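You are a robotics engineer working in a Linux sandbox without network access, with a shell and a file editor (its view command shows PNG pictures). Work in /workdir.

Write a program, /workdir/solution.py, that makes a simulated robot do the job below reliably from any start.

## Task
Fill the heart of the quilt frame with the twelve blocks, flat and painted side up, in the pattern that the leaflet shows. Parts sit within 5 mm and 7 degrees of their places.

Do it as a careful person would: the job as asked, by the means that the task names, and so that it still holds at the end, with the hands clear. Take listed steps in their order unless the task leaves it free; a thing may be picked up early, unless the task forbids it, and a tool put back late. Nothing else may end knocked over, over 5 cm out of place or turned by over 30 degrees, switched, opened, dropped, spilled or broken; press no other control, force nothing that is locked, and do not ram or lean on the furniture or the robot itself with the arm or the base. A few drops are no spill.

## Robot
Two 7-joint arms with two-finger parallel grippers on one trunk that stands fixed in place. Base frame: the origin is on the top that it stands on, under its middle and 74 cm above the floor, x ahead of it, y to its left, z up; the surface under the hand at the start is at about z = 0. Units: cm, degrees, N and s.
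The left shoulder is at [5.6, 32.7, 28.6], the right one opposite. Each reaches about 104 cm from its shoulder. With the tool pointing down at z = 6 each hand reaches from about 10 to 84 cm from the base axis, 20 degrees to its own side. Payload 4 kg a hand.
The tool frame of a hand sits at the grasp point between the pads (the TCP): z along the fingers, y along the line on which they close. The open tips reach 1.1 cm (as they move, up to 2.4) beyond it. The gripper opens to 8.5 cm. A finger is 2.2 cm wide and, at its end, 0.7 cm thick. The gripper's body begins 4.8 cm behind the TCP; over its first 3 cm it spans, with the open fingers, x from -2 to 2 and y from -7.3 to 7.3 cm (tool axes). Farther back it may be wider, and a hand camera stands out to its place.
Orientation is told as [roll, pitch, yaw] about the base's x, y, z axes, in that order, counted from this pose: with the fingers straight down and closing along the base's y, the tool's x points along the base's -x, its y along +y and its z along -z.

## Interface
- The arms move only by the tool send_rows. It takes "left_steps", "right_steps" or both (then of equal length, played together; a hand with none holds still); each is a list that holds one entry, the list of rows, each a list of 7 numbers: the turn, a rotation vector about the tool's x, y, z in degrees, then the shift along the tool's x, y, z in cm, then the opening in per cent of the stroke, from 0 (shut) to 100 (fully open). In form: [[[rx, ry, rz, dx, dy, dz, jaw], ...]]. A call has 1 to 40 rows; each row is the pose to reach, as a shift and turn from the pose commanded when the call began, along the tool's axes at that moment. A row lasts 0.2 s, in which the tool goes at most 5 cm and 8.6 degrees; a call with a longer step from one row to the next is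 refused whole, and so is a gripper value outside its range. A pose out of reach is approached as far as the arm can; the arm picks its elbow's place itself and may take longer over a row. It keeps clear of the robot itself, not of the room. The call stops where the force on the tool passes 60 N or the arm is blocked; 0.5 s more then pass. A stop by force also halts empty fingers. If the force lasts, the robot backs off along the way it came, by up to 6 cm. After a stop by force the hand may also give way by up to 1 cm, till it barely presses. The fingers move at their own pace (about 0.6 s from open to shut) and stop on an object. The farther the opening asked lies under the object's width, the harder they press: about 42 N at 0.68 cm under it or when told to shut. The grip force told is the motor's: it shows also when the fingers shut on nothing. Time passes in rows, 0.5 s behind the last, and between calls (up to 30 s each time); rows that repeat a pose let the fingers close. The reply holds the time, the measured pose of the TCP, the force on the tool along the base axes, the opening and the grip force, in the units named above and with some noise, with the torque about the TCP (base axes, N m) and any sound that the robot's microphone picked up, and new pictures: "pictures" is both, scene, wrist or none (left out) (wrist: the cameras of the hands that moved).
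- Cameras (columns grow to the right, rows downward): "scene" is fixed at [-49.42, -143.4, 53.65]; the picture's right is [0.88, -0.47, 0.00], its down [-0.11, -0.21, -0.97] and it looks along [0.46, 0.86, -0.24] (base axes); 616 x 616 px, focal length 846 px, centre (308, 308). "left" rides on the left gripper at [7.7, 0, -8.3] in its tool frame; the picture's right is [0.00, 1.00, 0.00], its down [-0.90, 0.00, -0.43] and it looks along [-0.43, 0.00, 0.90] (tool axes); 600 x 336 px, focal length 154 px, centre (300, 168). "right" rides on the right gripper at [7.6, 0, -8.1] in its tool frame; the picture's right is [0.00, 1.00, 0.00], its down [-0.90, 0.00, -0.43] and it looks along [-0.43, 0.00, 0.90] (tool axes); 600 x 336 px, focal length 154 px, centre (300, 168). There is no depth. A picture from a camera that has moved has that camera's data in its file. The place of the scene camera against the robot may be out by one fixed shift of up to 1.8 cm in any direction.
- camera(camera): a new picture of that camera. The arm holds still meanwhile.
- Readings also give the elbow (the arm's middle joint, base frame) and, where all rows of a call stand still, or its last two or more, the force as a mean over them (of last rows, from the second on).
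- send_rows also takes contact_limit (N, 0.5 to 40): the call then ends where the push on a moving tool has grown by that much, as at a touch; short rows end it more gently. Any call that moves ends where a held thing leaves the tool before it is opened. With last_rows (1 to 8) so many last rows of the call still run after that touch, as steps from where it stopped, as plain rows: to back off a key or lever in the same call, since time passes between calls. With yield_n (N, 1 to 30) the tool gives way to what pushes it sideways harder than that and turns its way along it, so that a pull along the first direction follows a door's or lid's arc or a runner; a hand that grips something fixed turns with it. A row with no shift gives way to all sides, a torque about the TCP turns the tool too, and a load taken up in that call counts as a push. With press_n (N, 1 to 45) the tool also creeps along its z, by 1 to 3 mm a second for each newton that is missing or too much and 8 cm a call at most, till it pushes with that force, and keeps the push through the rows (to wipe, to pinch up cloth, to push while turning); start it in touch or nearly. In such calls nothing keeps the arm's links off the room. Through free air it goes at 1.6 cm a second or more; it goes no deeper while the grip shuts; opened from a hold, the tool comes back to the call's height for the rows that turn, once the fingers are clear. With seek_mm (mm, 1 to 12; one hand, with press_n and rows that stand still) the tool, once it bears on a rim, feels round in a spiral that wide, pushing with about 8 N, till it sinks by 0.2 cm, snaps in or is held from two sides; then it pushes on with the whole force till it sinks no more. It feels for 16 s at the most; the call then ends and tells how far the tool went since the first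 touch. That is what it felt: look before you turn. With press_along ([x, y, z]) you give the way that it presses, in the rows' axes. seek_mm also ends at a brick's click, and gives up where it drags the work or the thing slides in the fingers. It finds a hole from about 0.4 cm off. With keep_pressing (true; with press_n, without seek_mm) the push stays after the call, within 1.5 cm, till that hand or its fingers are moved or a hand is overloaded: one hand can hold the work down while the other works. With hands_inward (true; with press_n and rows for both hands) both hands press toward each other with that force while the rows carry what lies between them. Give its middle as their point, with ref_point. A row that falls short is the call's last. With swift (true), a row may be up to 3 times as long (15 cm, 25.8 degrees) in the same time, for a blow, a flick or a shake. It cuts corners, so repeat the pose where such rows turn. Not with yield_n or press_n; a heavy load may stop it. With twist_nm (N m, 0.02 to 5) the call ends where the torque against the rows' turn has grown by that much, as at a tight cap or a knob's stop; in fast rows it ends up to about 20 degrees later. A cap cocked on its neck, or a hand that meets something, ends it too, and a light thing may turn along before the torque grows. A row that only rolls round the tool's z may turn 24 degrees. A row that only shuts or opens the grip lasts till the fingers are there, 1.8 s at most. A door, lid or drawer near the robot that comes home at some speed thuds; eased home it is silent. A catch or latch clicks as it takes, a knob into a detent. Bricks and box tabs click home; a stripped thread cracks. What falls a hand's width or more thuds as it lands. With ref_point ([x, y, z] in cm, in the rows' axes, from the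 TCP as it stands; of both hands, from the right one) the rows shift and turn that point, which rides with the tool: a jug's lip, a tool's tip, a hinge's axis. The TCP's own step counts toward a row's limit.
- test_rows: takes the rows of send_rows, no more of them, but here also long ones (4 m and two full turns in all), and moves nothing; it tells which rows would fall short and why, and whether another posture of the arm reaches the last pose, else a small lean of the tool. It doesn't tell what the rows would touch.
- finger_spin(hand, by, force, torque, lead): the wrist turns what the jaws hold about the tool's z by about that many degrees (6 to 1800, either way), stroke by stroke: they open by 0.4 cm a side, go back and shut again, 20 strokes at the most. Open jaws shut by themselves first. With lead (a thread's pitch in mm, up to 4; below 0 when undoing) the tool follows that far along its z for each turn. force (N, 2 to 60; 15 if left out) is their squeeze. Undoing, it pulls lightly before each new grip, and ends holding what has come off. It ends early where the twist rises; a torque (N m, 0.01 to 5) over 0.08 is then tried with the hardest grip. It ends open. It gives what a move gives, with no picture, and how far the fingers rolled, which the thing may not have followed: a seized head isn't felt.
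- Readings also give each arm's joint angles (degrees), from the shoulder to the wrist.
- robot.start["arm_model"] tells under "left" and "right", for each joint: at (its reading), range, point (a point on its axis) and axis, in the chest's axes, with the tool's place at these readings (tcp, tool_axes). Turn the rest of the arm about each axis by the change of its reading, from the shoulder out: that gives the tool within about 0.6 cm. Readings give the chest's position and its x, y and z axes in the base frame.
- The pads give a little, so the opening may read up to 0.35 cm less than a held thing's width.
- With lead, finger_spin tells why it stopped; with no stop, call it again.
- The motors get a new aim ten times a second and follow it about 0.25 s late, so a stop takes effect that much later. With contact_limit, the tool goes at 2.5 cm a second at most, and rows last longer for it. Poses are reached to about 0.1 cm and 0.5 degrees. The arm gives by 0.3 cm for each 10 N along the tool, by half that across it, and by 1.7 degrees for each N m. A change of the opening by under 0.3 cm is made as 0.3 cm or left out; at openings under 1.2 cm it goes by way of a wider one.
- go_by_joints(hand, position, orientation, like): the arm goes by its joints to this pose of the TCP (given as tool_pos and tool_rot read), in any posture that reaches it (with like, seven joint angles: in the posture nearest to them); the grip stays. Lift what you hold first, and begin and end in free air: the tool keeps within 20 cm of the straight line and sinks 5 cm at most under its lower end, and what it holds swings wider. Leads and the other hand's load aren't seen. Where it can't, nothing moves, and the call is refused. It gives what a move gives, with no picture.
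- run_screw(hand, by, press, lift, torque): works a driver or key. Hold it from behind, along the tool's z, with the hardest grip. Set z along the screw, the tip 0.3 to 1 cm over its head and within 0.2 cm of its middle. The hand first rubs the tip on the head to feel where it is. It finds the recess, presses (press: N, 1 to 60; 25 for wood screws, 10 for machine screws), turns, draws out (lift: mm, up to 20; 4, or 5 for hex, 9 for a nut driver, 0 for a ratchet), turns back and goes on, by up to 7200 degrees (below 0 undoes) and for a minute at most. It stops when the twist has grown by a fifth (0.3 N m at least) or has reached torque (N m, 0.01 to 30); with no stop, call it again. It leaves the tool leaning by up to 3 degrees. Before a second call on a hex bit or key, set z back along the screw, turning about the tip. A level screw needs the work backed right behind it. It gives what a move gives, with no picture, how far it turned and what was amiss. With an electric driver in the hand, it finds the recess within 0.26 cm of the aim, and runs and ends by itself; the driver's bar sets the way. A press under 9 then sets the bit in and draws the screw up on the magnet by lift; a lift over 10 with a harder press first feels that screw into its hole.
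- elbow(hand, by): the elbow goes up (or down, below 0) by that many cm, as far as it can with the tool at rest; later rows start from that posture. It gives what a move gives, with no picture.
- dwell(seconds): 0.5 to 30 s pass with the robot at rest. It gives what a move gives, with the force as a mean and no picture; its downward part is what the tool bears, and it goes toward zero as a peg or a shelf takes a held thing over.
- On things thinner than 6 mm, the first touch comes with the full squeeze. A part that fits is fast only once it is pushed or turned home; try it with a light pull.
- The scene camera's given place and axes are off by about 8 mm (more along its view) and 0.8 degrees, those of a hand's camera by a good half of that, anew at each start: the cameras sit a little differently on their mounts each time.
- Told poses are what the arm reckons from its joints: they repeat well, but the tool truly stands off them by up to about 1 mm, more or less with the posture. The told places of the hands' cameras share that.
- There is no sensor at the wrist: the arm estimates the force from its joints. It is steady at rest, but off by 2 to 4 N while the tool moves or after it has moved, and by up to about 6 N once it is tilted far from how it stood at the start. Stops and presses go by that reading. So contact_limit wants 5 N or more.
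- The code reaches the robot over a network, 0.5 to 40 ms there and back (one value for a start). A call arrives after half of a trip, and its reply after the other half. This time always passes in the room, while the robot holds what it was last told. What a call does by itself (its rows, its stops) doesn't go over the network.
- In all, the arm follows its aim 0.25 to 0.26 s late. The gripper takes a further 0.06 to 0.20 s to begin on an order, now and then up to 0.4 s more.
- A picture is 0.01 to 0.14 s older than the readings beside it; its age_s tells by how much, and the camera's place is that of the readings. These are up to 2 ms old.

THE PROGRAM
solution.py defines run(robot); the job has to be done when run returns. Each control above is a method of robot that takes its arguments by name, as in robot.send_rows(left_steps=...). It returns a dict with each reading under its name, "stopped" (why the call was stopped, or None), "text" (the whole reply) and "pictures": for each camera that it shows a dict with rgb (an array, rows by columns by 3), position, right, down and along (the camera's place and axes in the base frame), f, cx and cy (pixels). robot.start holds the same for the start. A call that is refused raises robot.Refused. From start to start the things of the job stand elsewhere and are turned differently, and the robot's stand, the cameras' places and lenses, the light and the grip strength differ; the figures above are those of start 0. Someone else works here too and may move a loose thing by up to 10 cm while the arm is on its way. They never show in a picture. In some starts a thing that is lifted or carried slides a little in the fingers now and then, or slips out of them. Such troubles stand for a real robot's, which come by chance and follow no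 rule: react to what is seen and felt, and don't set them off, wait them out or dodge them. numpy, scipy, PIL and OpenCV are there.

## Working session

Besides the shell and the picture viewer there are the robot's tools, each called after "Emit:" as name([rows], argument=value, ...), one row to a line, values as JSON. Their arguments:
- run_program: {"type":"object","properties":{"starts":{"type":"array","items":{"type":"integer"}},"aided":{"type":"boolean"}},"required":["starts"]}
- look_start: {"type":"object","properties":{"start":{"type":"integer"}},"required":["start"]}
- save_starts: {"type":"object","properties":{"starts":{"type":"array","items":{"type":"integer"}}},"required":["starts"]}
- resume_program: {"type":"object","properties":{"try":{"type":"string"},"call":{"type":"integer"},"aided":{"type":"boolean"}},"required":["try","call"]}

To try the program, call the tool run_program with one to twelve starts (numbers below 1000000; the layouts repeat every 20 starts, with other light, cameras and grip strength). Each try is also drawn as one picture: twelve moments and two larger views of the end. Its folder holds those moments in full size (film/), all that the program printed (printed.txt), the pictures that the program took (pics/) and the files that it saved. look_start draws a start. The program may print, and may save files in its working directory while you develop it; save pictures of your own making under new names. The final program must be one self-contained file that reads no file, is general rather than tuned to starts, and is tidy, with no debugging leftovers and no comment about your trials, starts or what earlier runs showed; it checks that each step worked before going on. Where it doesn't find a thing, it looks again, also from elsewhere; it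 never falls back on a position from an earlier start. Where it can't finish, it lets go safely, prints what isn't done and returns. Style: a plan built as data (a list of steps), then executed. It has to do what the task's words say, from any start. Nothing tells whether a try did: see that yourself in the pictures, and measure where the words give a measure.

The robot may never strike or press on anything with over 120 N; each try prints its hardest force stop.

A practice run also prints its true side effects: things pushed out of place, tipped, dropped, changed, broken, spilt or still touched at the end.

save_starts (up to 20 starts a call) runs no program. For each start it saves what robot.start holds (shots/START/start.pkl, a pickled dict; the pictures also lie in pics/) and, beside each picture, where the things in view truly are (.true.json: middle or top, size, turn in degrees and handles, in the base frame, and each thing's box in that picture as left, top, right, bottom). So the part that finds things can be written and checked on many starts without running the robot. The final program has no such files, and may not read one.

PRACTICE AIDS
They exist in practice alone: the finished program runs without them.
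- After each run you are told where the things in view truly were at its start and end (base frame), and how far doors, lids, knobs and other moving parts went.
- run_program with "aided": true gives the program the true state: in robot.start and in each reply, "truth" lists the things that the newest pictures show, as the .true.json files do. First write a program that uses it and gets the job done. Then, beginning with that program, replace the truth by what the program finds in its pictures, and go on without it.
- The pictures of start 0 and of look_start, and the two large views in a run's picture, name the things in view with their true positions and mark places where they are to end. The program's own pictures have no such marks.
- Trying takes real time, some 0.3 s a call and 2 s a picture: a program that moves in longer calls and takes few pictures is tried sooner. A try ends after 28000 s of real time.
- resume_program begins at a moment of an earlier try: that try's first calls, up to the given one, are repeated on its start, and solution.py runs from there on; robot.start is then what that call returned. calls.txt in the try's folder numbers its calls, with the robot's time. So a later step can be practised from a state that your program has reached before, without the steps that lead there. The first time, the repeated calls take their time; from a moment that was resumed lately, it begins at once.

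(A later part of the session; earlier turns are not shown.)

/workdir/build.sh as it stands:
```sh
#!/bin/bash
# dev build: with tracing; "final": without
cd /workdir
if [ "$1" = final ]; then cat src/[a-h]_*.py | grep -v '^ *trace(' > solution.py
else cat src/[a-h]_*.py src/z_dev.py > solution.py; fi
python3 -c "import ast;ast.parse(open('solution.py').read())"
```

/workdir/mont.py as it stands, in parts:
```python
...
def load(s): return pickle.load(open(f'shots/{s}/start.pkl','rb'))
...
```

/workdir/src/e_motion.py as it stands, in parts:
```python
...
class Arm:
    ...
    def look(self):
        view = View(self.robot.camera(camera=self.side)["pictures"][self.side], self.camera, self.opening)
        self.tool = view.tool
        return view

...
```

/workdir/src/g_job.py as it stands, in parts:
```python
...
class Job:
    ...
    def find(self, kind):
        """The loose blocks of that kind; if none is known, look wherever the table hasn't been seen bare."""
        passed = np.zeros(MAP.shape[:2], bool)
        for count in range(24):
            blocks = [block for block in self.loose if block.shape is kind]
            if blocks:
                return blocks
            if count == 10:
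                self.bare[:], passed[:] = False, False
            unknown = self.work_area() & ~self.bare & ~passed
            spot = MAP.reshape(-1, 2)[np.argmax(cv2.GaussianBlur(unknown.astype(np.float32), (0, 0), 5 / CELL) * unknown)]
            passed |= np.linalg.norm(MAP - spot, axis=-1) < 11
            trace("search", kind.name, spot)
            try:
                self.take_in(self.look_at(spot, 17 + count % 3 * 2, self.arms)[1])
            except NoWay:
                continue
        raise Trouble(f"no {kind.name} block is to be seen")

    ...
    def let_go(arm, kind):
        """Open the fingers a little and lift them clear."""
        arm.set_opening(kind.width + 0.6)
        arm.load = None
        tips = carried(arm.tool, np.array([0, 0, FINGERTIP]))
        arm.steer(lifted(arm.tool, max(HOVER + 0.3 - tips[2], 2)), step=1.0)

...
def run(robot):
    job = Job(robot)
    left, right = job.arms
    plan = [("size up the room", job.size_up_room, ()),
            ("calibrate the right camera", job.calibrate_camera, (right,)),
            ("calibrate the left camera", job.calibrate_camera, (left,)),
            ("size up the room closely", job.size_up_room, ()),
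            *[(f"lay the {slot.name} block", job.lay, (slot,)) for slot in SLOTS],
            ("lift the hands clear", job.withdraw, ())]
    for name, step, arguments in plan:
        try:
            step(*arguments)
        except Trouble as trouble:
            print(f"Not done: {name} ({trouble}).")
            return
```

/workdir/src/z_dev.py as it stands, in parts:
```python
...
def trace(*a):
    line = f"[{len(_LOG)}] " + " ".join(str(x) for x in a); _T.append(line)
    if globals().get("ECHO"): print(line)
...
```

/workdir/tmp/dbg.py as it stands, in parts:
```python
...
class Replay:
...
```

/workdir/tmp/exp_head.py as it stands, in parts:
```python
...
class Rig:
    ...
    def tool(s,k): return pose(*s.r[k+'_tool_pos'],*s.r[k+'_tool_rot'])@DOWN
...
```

Emit:
run_program(starts=[3])

```text
start 3: the program ran to its end; ended at 92 s after 46 calls; force stops 0; side effects: none; picture: runs/008_start3/film.png
truly, at the start (base frame, cm): quilt frame middle [34.8, 5.6, 1.8], turned -100.0 degrees; pink long wedge block middle [41.2, -18.1, 0.9], turned 75.0 degrees; pink long wedge block middle [40.7, 23.7, 0.9], turned 176.0 degrees; teal wide slant block middle [41.9, 40.6, 0.9], turned 22.0 degrees; teal wide slant block middle [27.1, -16.0, 0.9], turned 176.0 degrees; red short wedge block middle [49.7, -26.3, 0.9], turned -41.0 degrees; red short wedge block middle [26.2, 28.9, 0.9], turned -125.0 degrees; pink slim slant block middle [22.3, -30.6, 0.9], turned -16.0 degrees; pink slim slant block middle [39.7, 32.3, 0.9], turned -93.0 degrees; red square block middle [14.6, 21.2, 0.9], turned 47.0 degrees; white square block middle [39.7, -34.5, 0.9], turned 74.0 degrees; white square block middle [17.0, 42.7, 0.9], turned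 -111.0 degrees; red square block middle [21.2, -22.8, 0.9], turned -34.0 degrees; leaflet middle [61.7, 1.8, 13.3], turned -92.0 degrees
truly, at the end (base frame, cm): quilt frame middle [34.8, 5.6, 1.8], turned -100.0 degrees; pink long wedge block middle [31.9, 2.4, 3.5], turned -54.0 degrees; pink long wedge block middle [38.4, 20.8, 1.7], turned 171.0 degrees; teal wide slant block middle [41.9, 40.6, 0.9], turned 22.0 degrees; teal wide slant block middle [27.1, -16.0, 0.9], turned 176.0 degrees; red short wedge block middle [49.7, -26.3, 0.9], turned -41.0 degrees; red short wedge block middle [26.2, 28.9, 0.9], turned -125.0 degrees; pink slim slant block middle [22.3, -30.6, 0.9], turned -16.0 degrees; pink slim slant block middle [39.7, 32.3, 0.9], turned -93.0 degrees; red square block middle [14.6, 21.2, 0.9], turned 47.0 degrees; white square block middle [39.7, -34.5, 0.9], turned 74.0 degrees; white square block middle [17.0, 42.7, 0.9], turned -111.0 degrees; red square block middle [21.2, -22.8, 0.9], turned -34.0 degrees; leaflet middle [61.7, 1.8, 13.3], turned -92.0 degrees
Not done: lay the left pink long wedge block (stopped (right hand): the held thing left the tool; the commanded pose is now the measured one).
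cpu 8
```

```bash
cd /workdir && cat runs/008_start3/trace.txt; cat > tmp/t4.py <<'E'
exec(open('/workdir/tmp/dbg.py').read())
r=Replay(8)
for i,(n,k,rep) in enumerate(r.log):
    if i>38 and n!='camera': print(i,n,rep['time'],rep['right_tool_pos'],rep['right_tool_rot'],rep['right_gripper_width'],rep['right_gripper_force'],rep['right_wrist_force'])
print(r.log[-1][2]['text'])
E
python3 tmp/t4.py
```

```text
[0] room [73.8 50.2] [array([52.4,  2.4, -2. ]), array([ 54. , -72.4,   0. ])] [  34.4    6.4 -100. ] 0
[3] room [73.8 50.2] [array([52.4,  2.4, -2. ]), array([ 54. , -72.4,   0. ])] [  34.4    6.4 -100. ] 0
[5] room [73.8 50.2] [array([ 54. , -72.4,   0. ]), array([53.2,  2.4, -7. ])] [  34.4    6.4 -100. ] 0
[7] room [73.8 50.2] [array([ 54. , -72.4,   0. ]), array([53.2,  2.4, -5. ])] [  34.4    6.4 -100. ] 0
[7] calibrated right [-0.49 -0.18  0.38 -0.35 -0.02  0.31] [0.02 0.01 0.01 0.03 0.03 0.04] [(True, 3)] 11
[7] calibrated right [-0.52 -0.19  0.37 -0.4   0.04  0.27] [0.01 0.01 0.01 0.02 0.02 0.04] [(True, 3)] 11
[7] calibrated right [-0.52 -0.19  0.37 -0.4   0.03  0.27] [0.01 0.01 0.01 0.02 0.02 0.04] [(True, 3)] 11
[9] POSTURE OFF [ 4.95 -2.2   7.11  0.03 -3.29  0.89  3.81]
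[10] room [74.6 49.8] [array([52.8,  2.8, -3. ]), array([ 53.6, -72.8,  -1. ])] [ 34.89   5.59 -99.7 ] 0
[11] POSTURE OFF [ 3.35 -1.2   4.9  -0.31 -2.82  1.16  2.78]
[12] room [74.6 49.8] [array([52.4,  1.6, -2. ]), array([ 53.6, -72.8,  -1. ])] [ 34.89   5.59 -99.7 ] 0
[14] POSTURE OFF [ 3.02 -0.97  4.29 -0.11 -2.27  0.81  2.54]
[15] room [74.6 49.8] [array([52.4,  1.6, -2. ]), array([ 53.6, -72.8,  -1. ])] [ 34.89   5.59 -99.7 ] 0
[15] calibrated left [-0.3  -0.05 -0.26 -0.12 -0.1  -0.07] [0.02 0.01 0.01 0.03 0.03 0.04] [(True, 3)] 7
[15] calibrated left [-0.29 -0.05 -0.26 -0.13 -0.12 -0.05] [0.02 0.01 0.01 0.02 0.03 0.04] [(True, 3)] 9
[15] calibrated left [-0.29 -0.05 -0.26 -0.13 -0.12 -0.05] [0.02 0.01 0.01 0.02 0.03 0.04] [(True, 3)] 9
[15] room [74.2 49.4] [array([52.4,  1.2, -2. ]), array([ 53.6, -72.8,  -1. ])] [ 34.65   5.61 -99.84] 12
[15] pick pink long wedge right tilt 0 cost 56 [ 23.  28.   0. 116.   0.  36.  53.] [  54.   33.   -0.  105.    0.   41. -109.]
[19] block pink long wedge [ 41.32 -18.1   75.14] off [ 0.04  0.02 -0.11] agree 0.97
[24] gripped 3.32 [ 0.01 -0.01  0.08 -0.1  -0.2   0.44]
[27] frame [ 0.01  0.27 -0.   -0.03  0.06  0.18] doubt [0.   0.   0.01 0.05 0.04 0.02] agree 1.00 331
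[27] load [-0.05 -0.    0.09  0.03 -0.03 -0.59] doubt [0.01 0.01 0.02 0.2  0.24 0.09] agree 0.92 75
[31] insert right pink long wedge gap 0.30 bite 0.73 height 0.04 miss [ 0.01  0.01 -0.01 -0.3  -0.11  0.2 ] then [ 0.02  0.02 -0.02  0.2   0.09 -0.1 ] None
[35] frame [-0.03 -0.02 -0.01  0.    0.04  0.01] doubt [0.   0.   0.01 0.05 0.04 0.02] agree 1.00 341
[35]    laid right pink long wedge [0.14 0.09] yaw 0.2 change [0.09 0.12 0.11] agree 0.92 89
[35] pick pink long wedge right tilt 0 cost 59 [ 58.  60.  -0.  48.   0.  72. -63.] [ 57.  40.  -0.  92.   0.  49. -22.]
[39] block pink long wedge [ 40.81  23.63 175.98] off [-0.18 -0.05  0.39] agree 0.99
[44] gripped 3.32 [ 0.01 -0.02 -0.07 -0.1   0.   -0.02]
[46] STOPPED go_by_joints stopped (right hand): the held thing left the tool; the commanded pose is now the measured one
[46] POSTURE OFF [  0.38  10.63  -0.1  -23.16   0.1   12.23 -21.43]
39 send_rows 83.5 [40.71, 23.56, 4.68] [0.1, 0.2, 176.2] 4.68 0.1 [1.5, -0.8, 1.6]
40 send_rows 84.8 [40.7, 23.71, 3.63] [0.2, 0.2, 176.2] 4.68 0.0 [1.3, -0.6, 1.7]
41 send_rows 85.6 [40.85, 23.63, 3.55] [-0.1, -0.3, 175.7] 4.68 0.0 [0.0, 0.5, 0.5]
42 send_rows 86.6 [40.84, 23.64, 3.65] [0.1, 0.1, 176.1] 4.68 0.1 [1.0, 0.3, 1.2]
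43 send_rows 88.3 [40.83, 23.65, 3.67] [0.1, 0.0, 176.0] 3.32 36.4 [0.8, -0.4, 0.7]
44 send_rows 89.7 [40.82, 23.59, 9.44] [-0.2, 0.2, 176.0] 3.32 36.5 [0.2, 1.3, 0.1]
45 go_by_joints 91.5 [37.96, 17.84, 9.44] [-0.2, 0.2, -165.5] 2.29 0.0 [0.6, 0.0, 0.3]
time: 91.5
left_tool_pos: [22.04, 35.96, 24.97]
left_tool_rot: [0.0, 0.0, -126.0]
left_wrist_force: [-0.4, -0.5, -1.8]
left_moment: [-0.01, -0.06, 0.06]
left_gripper_width: 8.53
left_gripper_force: 0.1
left_joint angles: [-91.0, -32.0, -42.7, 130.3, -21.8, 75.4, 4.7]
left_elbow: [5.7, 10.3, 64.12]
right_tool_pos: [37.96, 17.84, 9.44]
right_tool_rot: [-0.2, 0.2, -165.5]
right_wrist_force: [0.6, 0.0, 0.3]
right_moment: [-0.03, 0.03, 0.09]
right_gripper_width: 2.29
right_gripper_force: 0.0
right_joint angles: [57.7, 50.2, -0.1, 68.5, 0.1, 61.0, -43.4]
right_elbow: [23.69, -5.99, 55.51]
chest position: [0.01, -0.01, 28.59]
chest axes: [[1.0, -0.0001, 0.0], [0.0001, 1.0, 0.0], [0.0, 0.0, 1.0]]
stopped (right hand): the held thing left the tool; the commanded pose is now the measured one
```

View /workdir/runs/008_start3/film.png

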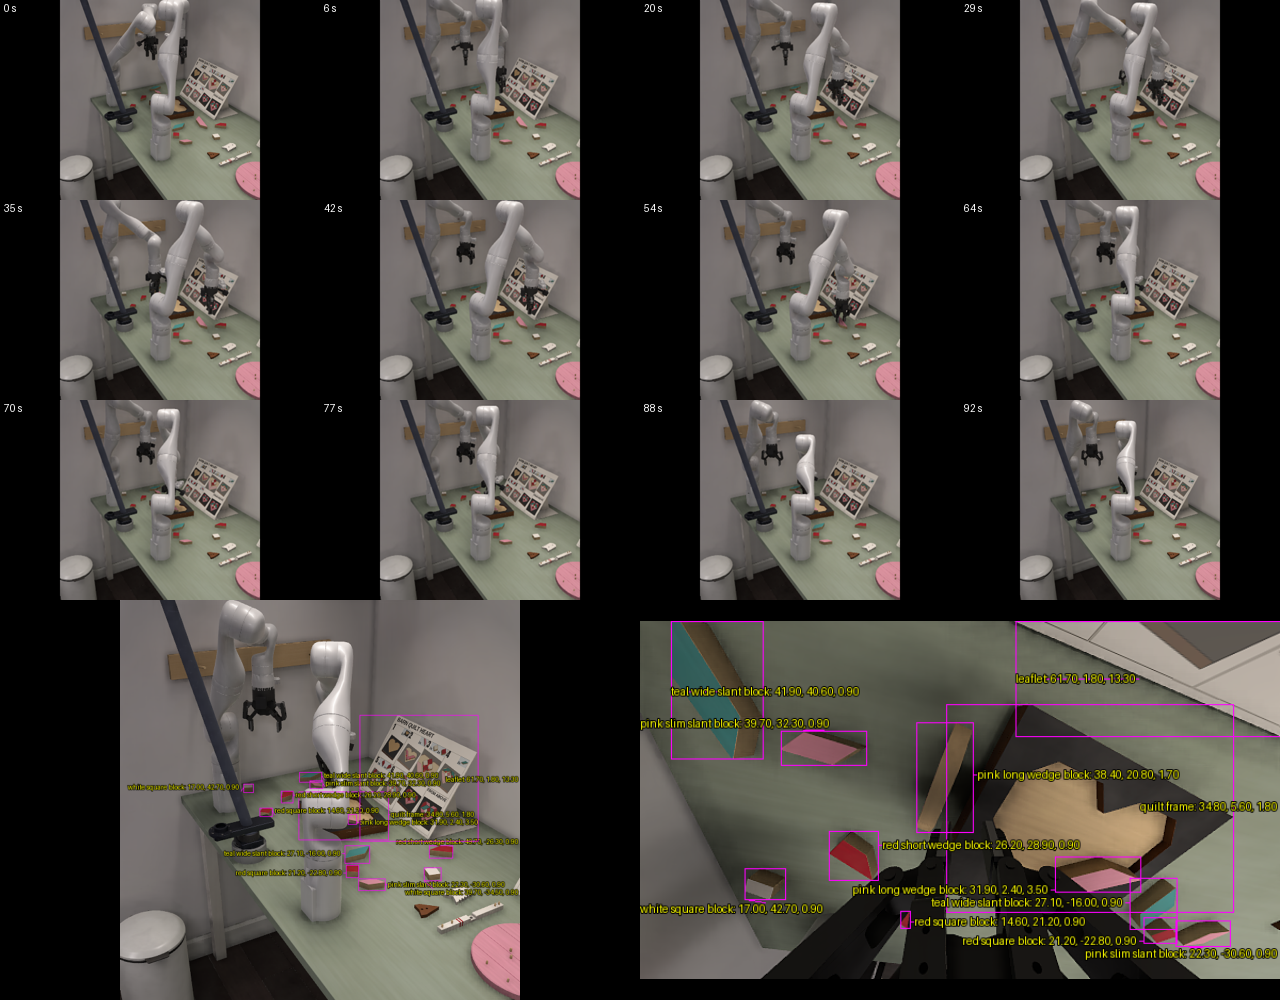

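```bash
cd /workdir && python3 - <<'E'
s=open('src/g_job.py').read()
s=s.replace('''            print(f"Not done: {name} ({trouble}).")
            return
''','''            print(f"Not done: {name} ({trouble}).")
            trace("NOT DONE", name, trouble, [(a.side, a.tool[:3, 3]) for a in job.arms if a.load])
            for a in job.arms:
                if a.load:
                    a.look(); job.let_go(a, a.load[0]); a.look()
''')
s=s.replace("for count in range(24):","for count in range(5):")
open('src/g_job.py','w').write(s)
E
./build.sh
```

```text
(no output)
```

Emit:
run_program(starts=[0,3,4])

```text
start 0: the program ran to its end; ended at 694 s after 250 calls; force stops 0; side effects: none; picture: runs/009_start0/film.png
truly, at the start (base frame, cm): quilt frame middle [36.8, 2.9, 1.8], turned -88.0 degrees; pink long wedge block middle [40.2, -15.9, 0.9], turned 13.0 degrees; pink long wedge block middle [34.0, 22.7, 0.9], turned 159.0 degrees; teal wide slant block middle [52.4, 36.6, 0.9], turned 41.0 degrees; teal wide slant block middle [26.5, -18.8, 0.9], turned -70.0 degrees; red short wedge block middle [37.1, -23.8, 0.9], turned -27.0 degrees; red short wedge block middle [29.7, 34.6, 0.9], turned -95.0 degrees; pink slim slant block middle [55.4, -27.1, 0.9], turned -117.0 degrees; pink slim slant block middle [33.0, 45.0, 0.9], turned 167.0 degrees; red square block middle [15.7, 27.3, 0.9], turned 93.0 degrees; white square block middle [17.5, -33.8, 0.9], turned -64.0 degrees; white square block middle [20.0, 36.5, 0.9], turned -176.0 degrees; red square block middle [39.5, -38.6, 0.9], turned 79.0 degrees; leaflet middle [63.2, 5.5, 13.3], turned -90.0 degrees
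truly, at the end (base frame, cm): quilt frame middle [36.8, 2.9, 1.8], turned -88.0 degrees; pink long wedge block middle [34.5, -0.9, 3.5], turned -43.0 degrees; pink long wedge block middle [34.3, 6.3, 3.5], turned -133.0 degrees; teal wide slant block middle [40.1, 7.9, 3.5], turned -43.0 degrees; teal wide slant block middle [40.5, -2.0, 3.5], turned 47.0 degrees; red short wedge block middle [41.4, 11.4, 3.5], turned -44.0 degrees; red short wedge block middle [29.7, 34.6, 0.9], turned -95.0 degrees; pink slim slant block middle [43.8, 6.6, 3.5], turned -89.0 degrees; pink slim slant block middle [35.4, 38.9, 0.9], turned -178.0 degrees; red square block middle [15.7, 27.3, 0.9], turned 93.0 degrees; white square block middle [17.5, -33.8, 0.9], turned -64.0 degrees; white square block middle [20.0, 36.5, 0.9], turned -176.0 degrees; red square block middle [35.9, 2.7, 3.5], turned 136.0 degrees; leaflet middle [63.2, 5.5, 13.3], turned -90.0 degrees
Not done: lay the right white square block (the right arm refuses the way: it found no way there; nothing moved).
Not done: lay the left white square block (the right arm finds no free way).
Not done: lay the middle red square block (the right arm refuses the way: it found no way there; nothing moved).
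Not done: lay the right red short wedge block (the right arm refuses the way: it found no way there; nothing moved).
Not done: lay the right pink slim slant block (no pink slim slant block is to be seen).
cpu 314

start 3: the program ran to its end; ended at 350 s after 220 calls; force stops 0; side effects: none; picture: runs/009_start3/film.png
truly, at the start (base frame, cm): quilt frame middle [34.8, 5.6, 1.8], turned -100.0 degrees; pink long wedge block middle [41.2, -18.1, 0.9], turned 75.0 degrees; pink long wedge block middle [40.7, 23.7, 0.9], turned 176.0 degrees; teal wide slant block middle [41.9, 40.6, 0.9], turned 22.0 degrees; teal wide slant block middle [27.1, -16.0, 0.9], turned 176.0 degrees; red short wedge block middle [49.7, -26.3, 0.9], turned -41.0 degrees; red short wedge block middle [26.2, 28.9, 0.9], turned -125.0 degrees; pink slim slant block middle [22.3, -30.6, 0.9], turned -16.0 degrees; pink slim slant block middle [39.7, 32.3, 0.9], turned -93.0 degrees; red square block middle [14.6, 21.2, 0.9], turned 47.0 degrees; white square block middle [39.7, -34.5, 0.9], turned 74.0 degrees; white square block middle [17.0, 42.7, 0.9], turned -111.0 degrees; red square block middle [21.2, -22.8, 0.9], turned -34.0 degrees; leaflet middle [61.7, 1.8, 13.3], turned -92.0 degrees
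truly, at the end (base frame, cm): quilt frame middle [34.8, 5.6, 1.8], turned -100.0 degrees; pink long wedge block middle [31.7, 2.5, 3.5], turned -55.0 degrees; pink long wedge block middle [32.9, 9.6, 3.5], turned -144.0 degrees; teal wide slant block middle [39.1, 10.0, 3.5], turned -54.0 degrees; teal wide slant block middle [37.5, 0.3, 3.5], turned -144.0 degrees; red short wedge block middle [47.0, -33.0, 0.9], turned -21.0 degrees; red short wedge block middle [26.2, 28.9, 0.9], turned -125.0 degrees; pink slim slant block middle [42.4, 8.1, 3.5], turned -100.0 degrees; pink slim slant block middle [39.7, 32.3, 0.9], turned -93.0 degrees; red square block middle [33.6, 5.8, 3.5], turned 35.0 degrees; white square block middle [35.5, 3.1, 3.5], turned 125.0 degrees; white square block middle [19.7, 0.9, 0.9], turned 74.0 degrees; red square block middle [38.1, 5.1, 3.5], turned 35.0 degrees; leaflet middle [61.7, 1.8, 13.3], turned -92.0 degrees; brown arrow head middle [28.9, -46.3, 0.5], turned -15.0 degrees; white arrow shaft middle [35.8, -54.0, 1.2], turned 0.0 degrees
Not done: lay the left white square block (the white square block has left the fingers).
Not done: lay the right red short wedge block (the right arm refuses the way: it found no way there; nothing moved).
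Not done: lay the left red short wedge block (stopped (right hand): the held thing left the tool; the commanded pose is now the measured one).
Not done: lay the right pink slim slant block (the left arm finds no free way).
cpu 23

start 4: the program ran to its end; ended at 359 s after 242 calls; force stops 0; side effects: none; picture: runs/009_start4/film.png
truly, at the start (base frame, cm): quilt frame middle [39.0, 7.2, 1.8], turned -90.0 degrees; pink long wedge block middle [34.3, -31.0, 0.9], turned 104.0 degrees; pink long wedge block middle [39.2, 25.1, 0.9], turned 3.0 degrees; teal wide slant block middle [51.7, 34.2, 0.9], turned 175.0 degrees; teal wide slant block middle [15.5, -4.7, 0.9], turned -157.0 degrees; red short wedge block middle [19.6, -25.3, 0.9], turned -24.0 degrees; red short wedge block middle [46.8, 44.2, 0.9], turned 91.0 degrees; pink slim slant block middle [56.1, -21.7, 0.9], turned 120.0 degrees; pink slim slant block middle [25.2, 34.6, 0.9], turned 78.0 degrees; red square block middle [15.2, 24.9, 0.9], turned 42.0 degrees; white square block middle [32.8, -11.9, 0.9], turned -36.0 degrees; white square block middle [36.8, 41.2, 0.9], turned 141.0 degrees; red square block middle [51.0, -32.3, 0.9], turned 113.0 degrees; leaflet middle [63.2, 5.5, 13.3], turned -90.0 degrees
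truly, at the end (base frame, cm): quilt frame middle [39.0, 7.2, 1.8], turned -90.0 degrees; pink long wedge block middle [36.6, 10.9, 3.5], turned -135.0 degrees; pink long wedge block middle [36.5, 3.6, 3.5], turned -45.0 degrees; teal wide slant block middle [42.6, 12.1, 3.5], turned 134.0 degrees; teal wide slant block middle [42.7, 2.4, 3.5], turned -137.0 degrees; red short wedge block middle [43.4, 15.5, 4.3], turned -54.0 degrees; red short wedge block middle [40.2, 43.2, 0.9], turned 88.0 degrees; pink slim slant block middle [46.1, 10.6, 3.5], turned 89.0 degrees; pink slim slant block middle [25.2, 34.6, 0.9], turned 78.0 degrees; red square block middle [42.4, 7.1, 3.5], turned 44.0 degrees; white square block middle [40.0, 4.8, 3.5], turned -45.0 degrees; white square block middle [40.2, 9.7, 3.5], turned 44.0 degrees; red square block middle [37.8, 7.4, 3.5], turned 135.0 degrees; leaflet middle [63.2, 5.5, 13.3], turned -90.0 degrees
Not done: lay the right red short wedge block (the fingers shut to 2.28 cm on the red short wedge block).
Not done: lay the left red short wedge block (the left red short wedge block meets something on its way in).
Not done: lay the right pink slim slant block (the right arm refuses the way: it found no way there; nothing moved).
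cpu 13
```

```bash
cd /workdir; grep -v "room\|laid\|frame\|POSTURE" runs/009_start4/trace.txt | cut -c1-210
```

```text
[6] calibrated right [-0.32 -0.22  0.13  0.32  0.08 -0.45] [0.02 0.02 0.01 0.04 0.02 0.04] [(True, 3)] 8
[6] calibrated right [-0.3  -0.2   0.14  0.39  0.05 -0.4 ] [0.01 0.01 0.01 0.03 0.02 0.04] [(True, 3)] 9
[6] calibrated right [-0.31 -0.2   0.13  0.38  0.06 -0.41] [0.01 0.01 0.01 0.03 0.02 0.04] [(True, 3)] 9
[13] calibrated left [-0.08  0.25 -0.17 -0.35 -0.19 -0.28] [0.02 0.02 0.01 0.03 0.04 0.06] [(True, 3)] 8
[13] calibrated left [-0.08  0.24 -0.17 -0.34 -0.17 -0.35] [0.02 0.01 0.01 0.02 0.03 0.05] [(True, 3)] 10
[13] calibrated left [-0.08  0.24 -0.17 -0.34 -0.17 -0.35] [0.02 0.01 0.01 0.02 0.03 0.05] [(True, 3)] 10
[13] pick pink long wedge left tilt 0 cost 61 [-146.  -27. -148.  123.  -25.   36.   13.] [-121.  -34. -154.  108.  -21.   43.   25.]
[17] block pink long wedge [39.29 25.12  2.86] off [0.05 0.   0.03] agree 0.97
[20] gripped 3.32 [ 0.02  0.02 -0.03  0.1   0.2  -0.04]
[23] load [-0.14 -0.05  0.1  -0.    0.16 -0.11] doubt [0.01 0.01 0.03 0.2  0.3  0.1 ] agree 0.97 62
[27] insert right pink long wedge gap 0.30 bite 0.63 height 0.04 miss [-0.02 -0.03  0.08  0.02  0.03  0.2 ] then [ 0.09  0.01 -0.03  0.02  0.03 -0.2 ] None
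[31] pick pink long wedge left tilt 0 cost 99 [-109.  -69. -148.   29.  -30.   85.   20.] [-126.  -30. -151.  116.  -23.   39.  -54.]
[35] block pink long wedge [ 34.37 -31.02 103.92] off [0.07 0.02 0.13] agree 0.87
[40] gripped 3.32 [ 0.03 -0.01 -0.08 -0.1  -0.2  -0.18]
[43] load [ 0.02 -0.    0.09  0.01 -0.29  0.44] doubt [0.01 0.01 0.03 0.2  0.27 0.09] agree 1.00 66
[47] insert left pink long wedge gap 0.13 bite 0.56 height 0.04 miss [-0.02 -0.07  0.04  0.13 -0.11 -0.1 ] then [-0.03  0.04 -0.05 -0.27 -0.01 -0.1 ] None
[51] pick red square right tilt 0 cost 61 [  1.  34.   0. 103.   0.  43. -68.] [ 52.  40.   0.  90.  -0.  50. -97.]
[55] block red square [ 50.92 -32.41  22.68] off [-0.2  -0.1  -0.03] agree 0.00
[60] gripped 3.32 [-0.04  0.05 -0.02 -0.    0.3   0.08]
[63] load [-0.    0.02 -0.   -0.01 -0.04  0.36] doubt [0.3  0.03 0.04 0.19 0.48 0.63] agree 1.00 25
[67] insert middle red square gap 0.31 bite 0.53 height 0.63 miss [-0.08 -0.02 -0.08 -0.07 -0.42 -0.47] then [0.08 0.01 0.08 0.03 0.08 0.13] None
[71] NOT VERIFIED middle red square
[71] pick white square right tilt 0 cost 49 [ 38.  24.   0. 123.  -0.  32. -74.] [ 48.  40.   0.  91.  -0.  49. -93.]
[74] block white square [ 32.74 -12.08 -35.78] off [-0.   -0.27  0.64] agree 0.00
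[79] gripped 3.32 [ 0.    0.02 -0.06  0.    0.2  -0.18]
[82] load [0.17 0.   0.05 0.   0.71 1.24] doubt [0.03 0.1  0.04 0.2  0.37 0.63] agree 0.92 25
[86] insert right white square gap 0.31 bite 0.56 height 0.66 miss [-0.08  0.01  0.05  0.08  0.25  0.42] then [-0.03 -0.02  0.01 -0.02  0.25 -0.08] None
[90] pick white square left tilt 0 cost 83 [-149.  -43. -106.  126.  -54.   55. -155.] [-130.  -33. -153.  109.  -22.   42. -145.]
[94] block white square [36.88 41.16 50.57] off [-0.06 -0.01 -0.38] agree 1.00
[99] gripped 3.32 [-0.04 -0.02  0.07 -0.1  -0.1   0.37]
[103] load [ 0.04  0.   -0.03  0.01  0.4  -0.11] doubt [0.03 0.1  0.04 0.2  0.37 0.59] agree 0.96 26
[107] insert left white square gap 0.30 bite 0.60 height 0.70 miss [ 0.    0.01 -0.01  0.47  0.03 -0.16] then [0.03 0.01 0.08 0.18 0.23 0.14] None
[111] pick red square right tilt -20 cost 139 [  72.   43.   -0.   88.  -26.   42. -101.] [ 36.  46.   0.  82. -24.  57. -68.]
[115] block red square [ 15.31  24.84 132.18] off [-0.11  0.08  0.21] agree 0.00
[120] gripped 3.32 [-0.04  0.05  0.02  0.29 -0.1  -0.02]
[123] load [ 0.02 -0.    0.    0.01 -0.01 -0.05] doubt [0.06 0.1  0.04 0.2  0.31 0.71] agree 1.00 27
[127] insert middle red square gap 0.15 bite 0.56 height 0.66 miss [-0.06 -0.03 -0.05  0.23  0.09 -0.06] then [ 0.01  0.03 -0.01  0.23  0.09 -0.06] None
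[131] pick teal wide slant left tilt 0 cost 70 [ -87.  -31. -151.  114.  -23.   40.  -73.] [-128.  -39. -156.   97.  -20.   49.  -65.]
[135] block teal wide slant [15.62 -4.66 22.88] off [0.09 0.06 0.23] agree 0.00
[140] gripped 3.32 [-0.01  0.04  0.05 -0.1   0.5  -0.02]
[143] load [-0.17 -0.05  0.06 -0.01  0.48  0.46] doubt [0.02 0.01 0.04 0.2  0.38 0.14] agree 0.98 51
[147] insert right teal wide slant gap 0.14 bite 0.68 height 0.78 miss [-0.12 -0.01 -0.06  0.15  0.28 -0.18] then [-0.01 -0.1   0.03  0.04 -0.22  0.32] None
[151] pick teal wide slant left tilt 0 cost 62 [-155.  -42. -134.  100.  -37.   53. -138.] [-135.  -34. -153.  108.  -21.   43. -141.]
[154] block teal wide slant [51.76 34.18 -4.86] off [-0.12  0.03  0.19] agree 0.00
[159] gripped 3.32 [ 0.08 -0.02  0.02  0.2   0.4   0.24]
[163] load [ 0.01  0.01  0.02  0.   -0.22 -0.35] doubt [0.02 0.01 0.04 0.2  0.39 0.16] agree 0.98 53
[165] insert left teal wide slant gap 0.13 bite 0.61 height 0.71 miss [-0.02  0.04  0.04 -0.18 -0.03 -0.17] then [ 0.    0.   -0.06 -0.18 -0.03 -0.17] None
[169] NOT VERIFIED left teal wide slant
[169] pick red short wedge left tilt -20 cost 167 [-150.  -41. -132.  110.  -15.   38.  109.] [-142.  -45. -159.   86.  -37.   65.  -46.]
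[172] block red short wedge [46.95 42.61 90.83] off [ 0.01 -0.07 -0.14] agree 0.95
[179] NOT DONE lay the right red short wedge block the fingers shut to 2.28 cm on the red short wedge block []
[179] pick red short wedge left tilt 0 cost 91 [ -90.  -56. -144.   65.  -32.   69.  -30.] [-126.  -41. -132.  105.  -38.   51.   58.]
[184] block red short wedge [ 21.08 -25.85 -23.67] off [-0.09  0.05  0.52] agree 1.00
[188] gripped 3.32 [ 0.    0.02 -0.02  0.2   0.   -0.07]
[191] load [-0.14 -0.03 -0.03 -0.   -0.32 -0.07] doubt [0.03 0.03 0.04 0.2  0.34 0.42] agree 0.94 35
[195] STOPPED send_rows stopped in row 6 (left hand): the force on the tool changed by as much as was asked; the commanded pose now lies on the row's line, as far along as the tool got
[195] insert left red short wedge gap 0.10 bite 0.51 height 0.61 miss [ 0.05 -0.01 -0.02 -0.42  0.06  0.07] then [-0.03 -0.01 -1.1   0.08 -0.24 -0.03] stopped in row 6 (left hand): the force on the tool changed
[197] load [-0.01  0.02 -0.02  0.   -0.13 -0.15] doubt [0.03 0.03 0.04 0.2  0.34 0.43] agree 0.94 34
[201] STOPPED send_rows stopped in row 6 (left hand): the force on the tool changed by as much as was asked; the commanded pose now lies on the row's line, as far along as the tool got
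[201] insert left red short wedge gap 0.10 bite 0.49 height 0.59 miss [ 0.01 -0.08 -0.03  0.08  0.02  0.09] then [ 0.02  0.02 -1.09  0.08 -0.08  0.09] stopped in row 6 (left hand): the force on the tool changed
[203] load [-0.   -0.01  0.   -0.    0.16  0.11] doubt [0.03 0.03 0.04 0.2  0.34 0.43] agree 0.91 34
[207] STOPPED send_rows stopped in row 6 (left hand): the force on the tool changed by as much as was asked; the commanded pose now lies on the row's line, as far along as the tool got
[207] insert left red short wedge gap 0.10 bite 0.48 height 0.58 miss [ 0.01 -0.01 -0.01  0.17  0.18  0.18] then [ 0.09 -0.04 -1.06 -0.03 -0.22  0.18] stopped in row 6 (left hand): the force on the tool changed
[209] load [-0.    0.01  0.   -0.01  0.22 -0.15] doubt [0.03 0.03 0.04 0.2  0.34 0.43] agree 0.91 34
[213] STOPPED send_rows stopped in row 7 (left hand): the force on the tool changed by as much as was asked; the commanded pose now lies on the row's line, as far along as the tool got
[213] insert left red short wedge gap 0.10 bite 0.48 height 0.58 miss [ 0.08  0.   -0.01  0.18  0.02 -0.17] then [ 0.05 -0.03 -1.11  0.08 -0.08  0.33] stopped in row 7 (left hand): the force on the tool changed
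[214] NOT DONE lay the left red short wedge block the left red short wedge block meets something on its way in [('left', array([45.28, 14.33,  9.02]))]
[218] pick pink slim slant right tilt 0 cost 92 [74. 68. -0. 30.  0. 82.  4.] [42. 44. -0. 83.  0. 54. 48.]
[221] REFUSED go_by_joints it found no way there; nothing moved
[221] NOT DONE lay the right pink slim slant block the right arm refuses the way: it found no way there; nothing moved []
[221] pick pink slim slant right tilt 10 cost 113 [  7.  43.   0.  86. -11.  56. 119.] [ 44.  45.  -0.  80. -10.  48.  52.]
[224] block pink slim slant [ 56.   -21.82 120.02] off [-0.05  0.18  0.95] agree 0.00
[229] gripped 2.32 [ 0.04  0.02 -0.03 -0.04  0.    0.21]
[233] load [ 0.04 -0.02  0.01  0.    0.07  0.46] doubt [0.02 0.02 0.05 0.2  0.48 0.37] agree 1.00 29
[237] insert left pink slim slant gap 0.12 bite 0.52 height 0.62 miss [ 0.03  0.01 -0.05  0.01  0.18  0.03] then [ 0.04 -0.04 -0.02  0.01  0.08  0.03] None
```

```bash
cd /workdir && grep -h "STOPPED\|REFUSED\|NOT \|draw\|touch\|search" runs/009_start0/trace.txt | cut -c1-170; echo; grep  "STOPPED\|REFUSED\|NOT \|draw\|touch\|load\|pick" runs/009_start3/trace.txt | cut -c1-170
```

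```text
[75] NOT VERIFIED middle red square
[80] REFUSED go_by_joints it found no way there; nothing moved
[80] NOT DONE lay the right white square block the right arm refuses the way: it found no way there; nothing moved []
[85] NOT THERE white square [20.09 36.35]
[90] NOT THERE white square [ 17.54 -33.83]
[90] search white square [ 2.4 39.2]
[92] REFUSED go_by_joints it found no way there; nothing moved
[94] REFUSED go_by_joints it found no way there; nothing moved
[96] REFUSED go_by_joints it found no way there; nothing moved
[97] REFUSED go_by_joints it found no way there; nothing moved
[99] search white square [  1.2 -34.8]
[102] REFUSED go_by_joints it found no way there; nothing moved
[109] NOT THERE white square [ 17.53 -34.  ]
[109] search white square [ 2.4 39.2]
[110] REFUSED go_by_joints it found no way there; nothing moved
[112] REFUSED go_by_joints it found no way there; nothing moved
[118] search white square [  5.6 -33.2]
[125] NOT DONE lay the left white square block the right arm finds no free way []
[128] REFUSED go_by_joints it found no way there; nothing moved
[128] NOT DONE lay the middle red square block the right arm refuses the way: it found no way there; nothing moved []
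[171] REFUSED go_by_joints it found no way there; nothing moved
[171] NOT DONE lay the right red short wedge block the right arm refuses the way: it found no way there; nothing moved []
[190] NOT VERIFIED left red short wedge
[190] draw pink slim slant [33.11 44.88  1.81] [ 5.   -8.66] right [ 33.11  44.86   4.44   0.   -25.   100.  ]
[196] touch 0.0028102313620115282 None
[197] drawn [ 4.83 -8.24 -1.78] None
[200] search pink slim slant [ 6.8 32.4]
[202] draw pink slim slant [34.36 42.76  1.81] [ 2.59 -9.66] right [ 34.36  42.74   4.44   0.   -25.   100.  ]
[209] touch 0.012189768566330805 None
[210] drawn [ 2.52 -9.14 -1.79] None
[213] search pink slim slant [ 5.6 32.8]
[218] search pink slim slant [ 70.4 -20. ]
[221] search pink slim slant [  5.6 -33.2]
[224] search pink slim slant [ 0.8 47.2]
[224] search pink slim slant [ 38.8 -46.8]
[227] NOT DONE lay the right pink slim slant block no pink slim slant block is to be seen []

[15] pick pink long wedge right tilt 0 cost 56 [ 23.  28.   0. 116.   0.  36.  53.] [  54.   33.   -0.  105.    0.   42. -109.]
[27] load [-0.06 -0.02  0.09  0.02 -0.02 -0.33] doubt [0.01 0.01 0.02 0.2  0.24 0.09] agree 0.92 75
[35] pick pink long wedge right tilt 0 cost 59 [ 58.  60.  -0.  48.   0.  73. -63.] [ 57.  40.  -0.  92.   0.  49. -22.]
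[47] load [ 0.19  0.04  0.1   0.05  0.01 -0.1 ] doubt [0.01 0.01 0.02 0.2  0.24 0.08] agree 1.00 72
[54] pick red square right tilt 0 cost 68 [  81.   44.   -0.   81.    0.   54. -124.] [  54.   37.   -0.   98.    0.   46. -109.]
[66] load [ 0.01  0.2  -0.07 -0.23  0.02 -0.5 ] doubt [0.3  0.03 0.04 0.19 0.48 0.67] agree 1.00 25
[74] pick white square right tilt 0 cost 62 [ 22.  26.  33. 125. -25.  35. -77.] [  50.   36.   -0.  100.    0.   45. -105.]
[85] load [-0.01  0.06  0.05  0.08 -0.08  0.75] doubt [0.3  0.03 0.04 0.19 0.48 0.72] agree 0.85 26
[93] pick white square left tilt 42 cost 480 [-145.  -52. -117.  131.  -17.   54. -115.] [-107.  -51. -139.  101.  -22.   83. -156.]
[110] pick white square right tilt 0 cost 49 [ 72.  36.  -0.  99.   0.  45. -27.] [ 53.  40.  -0.  91.   0.  49. -18.]
[120] NOT DONE lay the left white square block the white square block has left the fingers []
[120] pick red square left tilt 0 cost 79 [ -89.  -52. -142.   73.  -33.   65. -107.] [-111.  -40. -132.  106.  -38.   51. -128.]
[121] STOPPED send_rows stopped in row 1 (right hand): the held thing left the tool; the commanded pose is now the measured one
[132] load [ 0.02  0.   -0.05  0.01 -0.74  0.38] doubt [0.03 0.1  0.04 0.2  0.36 0.63] agree 1.00 24
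[140] pick teal wide slant left tilt 0 cost 57 [-103.  -44. -159.   85.  -18.   55.  -46.] [-120.  -37. -155.  102.  -20.   46.  -60.]
[151] load [-0.1   0.01  0.05 -0.01 -0.38  0.12] doubt [0.02 0.01 0.04 0.2  0.38 0.14] agree 0.96 51
[159] pick teal wide slant left tilt 10 cost 95 [-152.  -34. -122.  127.  -55.   36.   48.] [-129.  -29. -149.  121.  -39.   31.   64.]
[171] load [ 0.13 -0.08  0.02  0.04  0.2  -0.29] doubt [0.02 0.01 0.04 0.2  0.42 0.17] agree 0.90 51
[179] pick red short wedge right tilt 0 cost 90 [ 71.  60.  -0.  46.   0.  73. -16.] [ 42.  34.  -0. 103.   0.  43.  -7.]
[182] REFUSED go_by_joints it found no way there; nothing moved
[182] NOT DONE lay the right red short wedge block the right arm refuses the way: it found no way there; nothing moved []
[182] pick red short wedge right tilt 0 cost 76 [ 24.  36.  25. 103. -20.  45. -30.] [  51.   47.   -0.   76.    0.   57. -106.]
[192] STOPPED go_by_joints stopped (right hand): the held thing left the tool; the commanded pose is now the measured one
[192] NOT DONE lay the left red short wedge block stopped (right hand): the held thing left the tool; the commanded pose is now the measured one [('right', array([ 51.28,
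[196] pick pink slim slant left tilt 0 cost 72 [  1.  24.  -0. 124.   0.  32.  93.] [42. 37. -0. 98.  0. 46. 57.]
[197] NOT DONE lay the right pink slim slant block the left arm finds no free way []
[197] pick pink slim slant left tilt 0 cost 96 [ -94.  -61. -146.   50.  -30.   76.  -43.] [-118.  -41. -133.  104.  -38.   52.  -78.]
[201] NOT THERE pink slim slant [ 22.2 -30.6]
[201] pick pink slim slant left tilt -10 cost 121 [ -95.  -62. -146.   50.  -37.   83.  -41.] [-127.  -38. -156.   99.   -7.   50.   71.]
[212] load [-0.03  0.03  0.02  0.02 -0.2   0.03] doubt [0.04 0.03 0.05 0.2  0.45 0.51] agree 0.93 27
```

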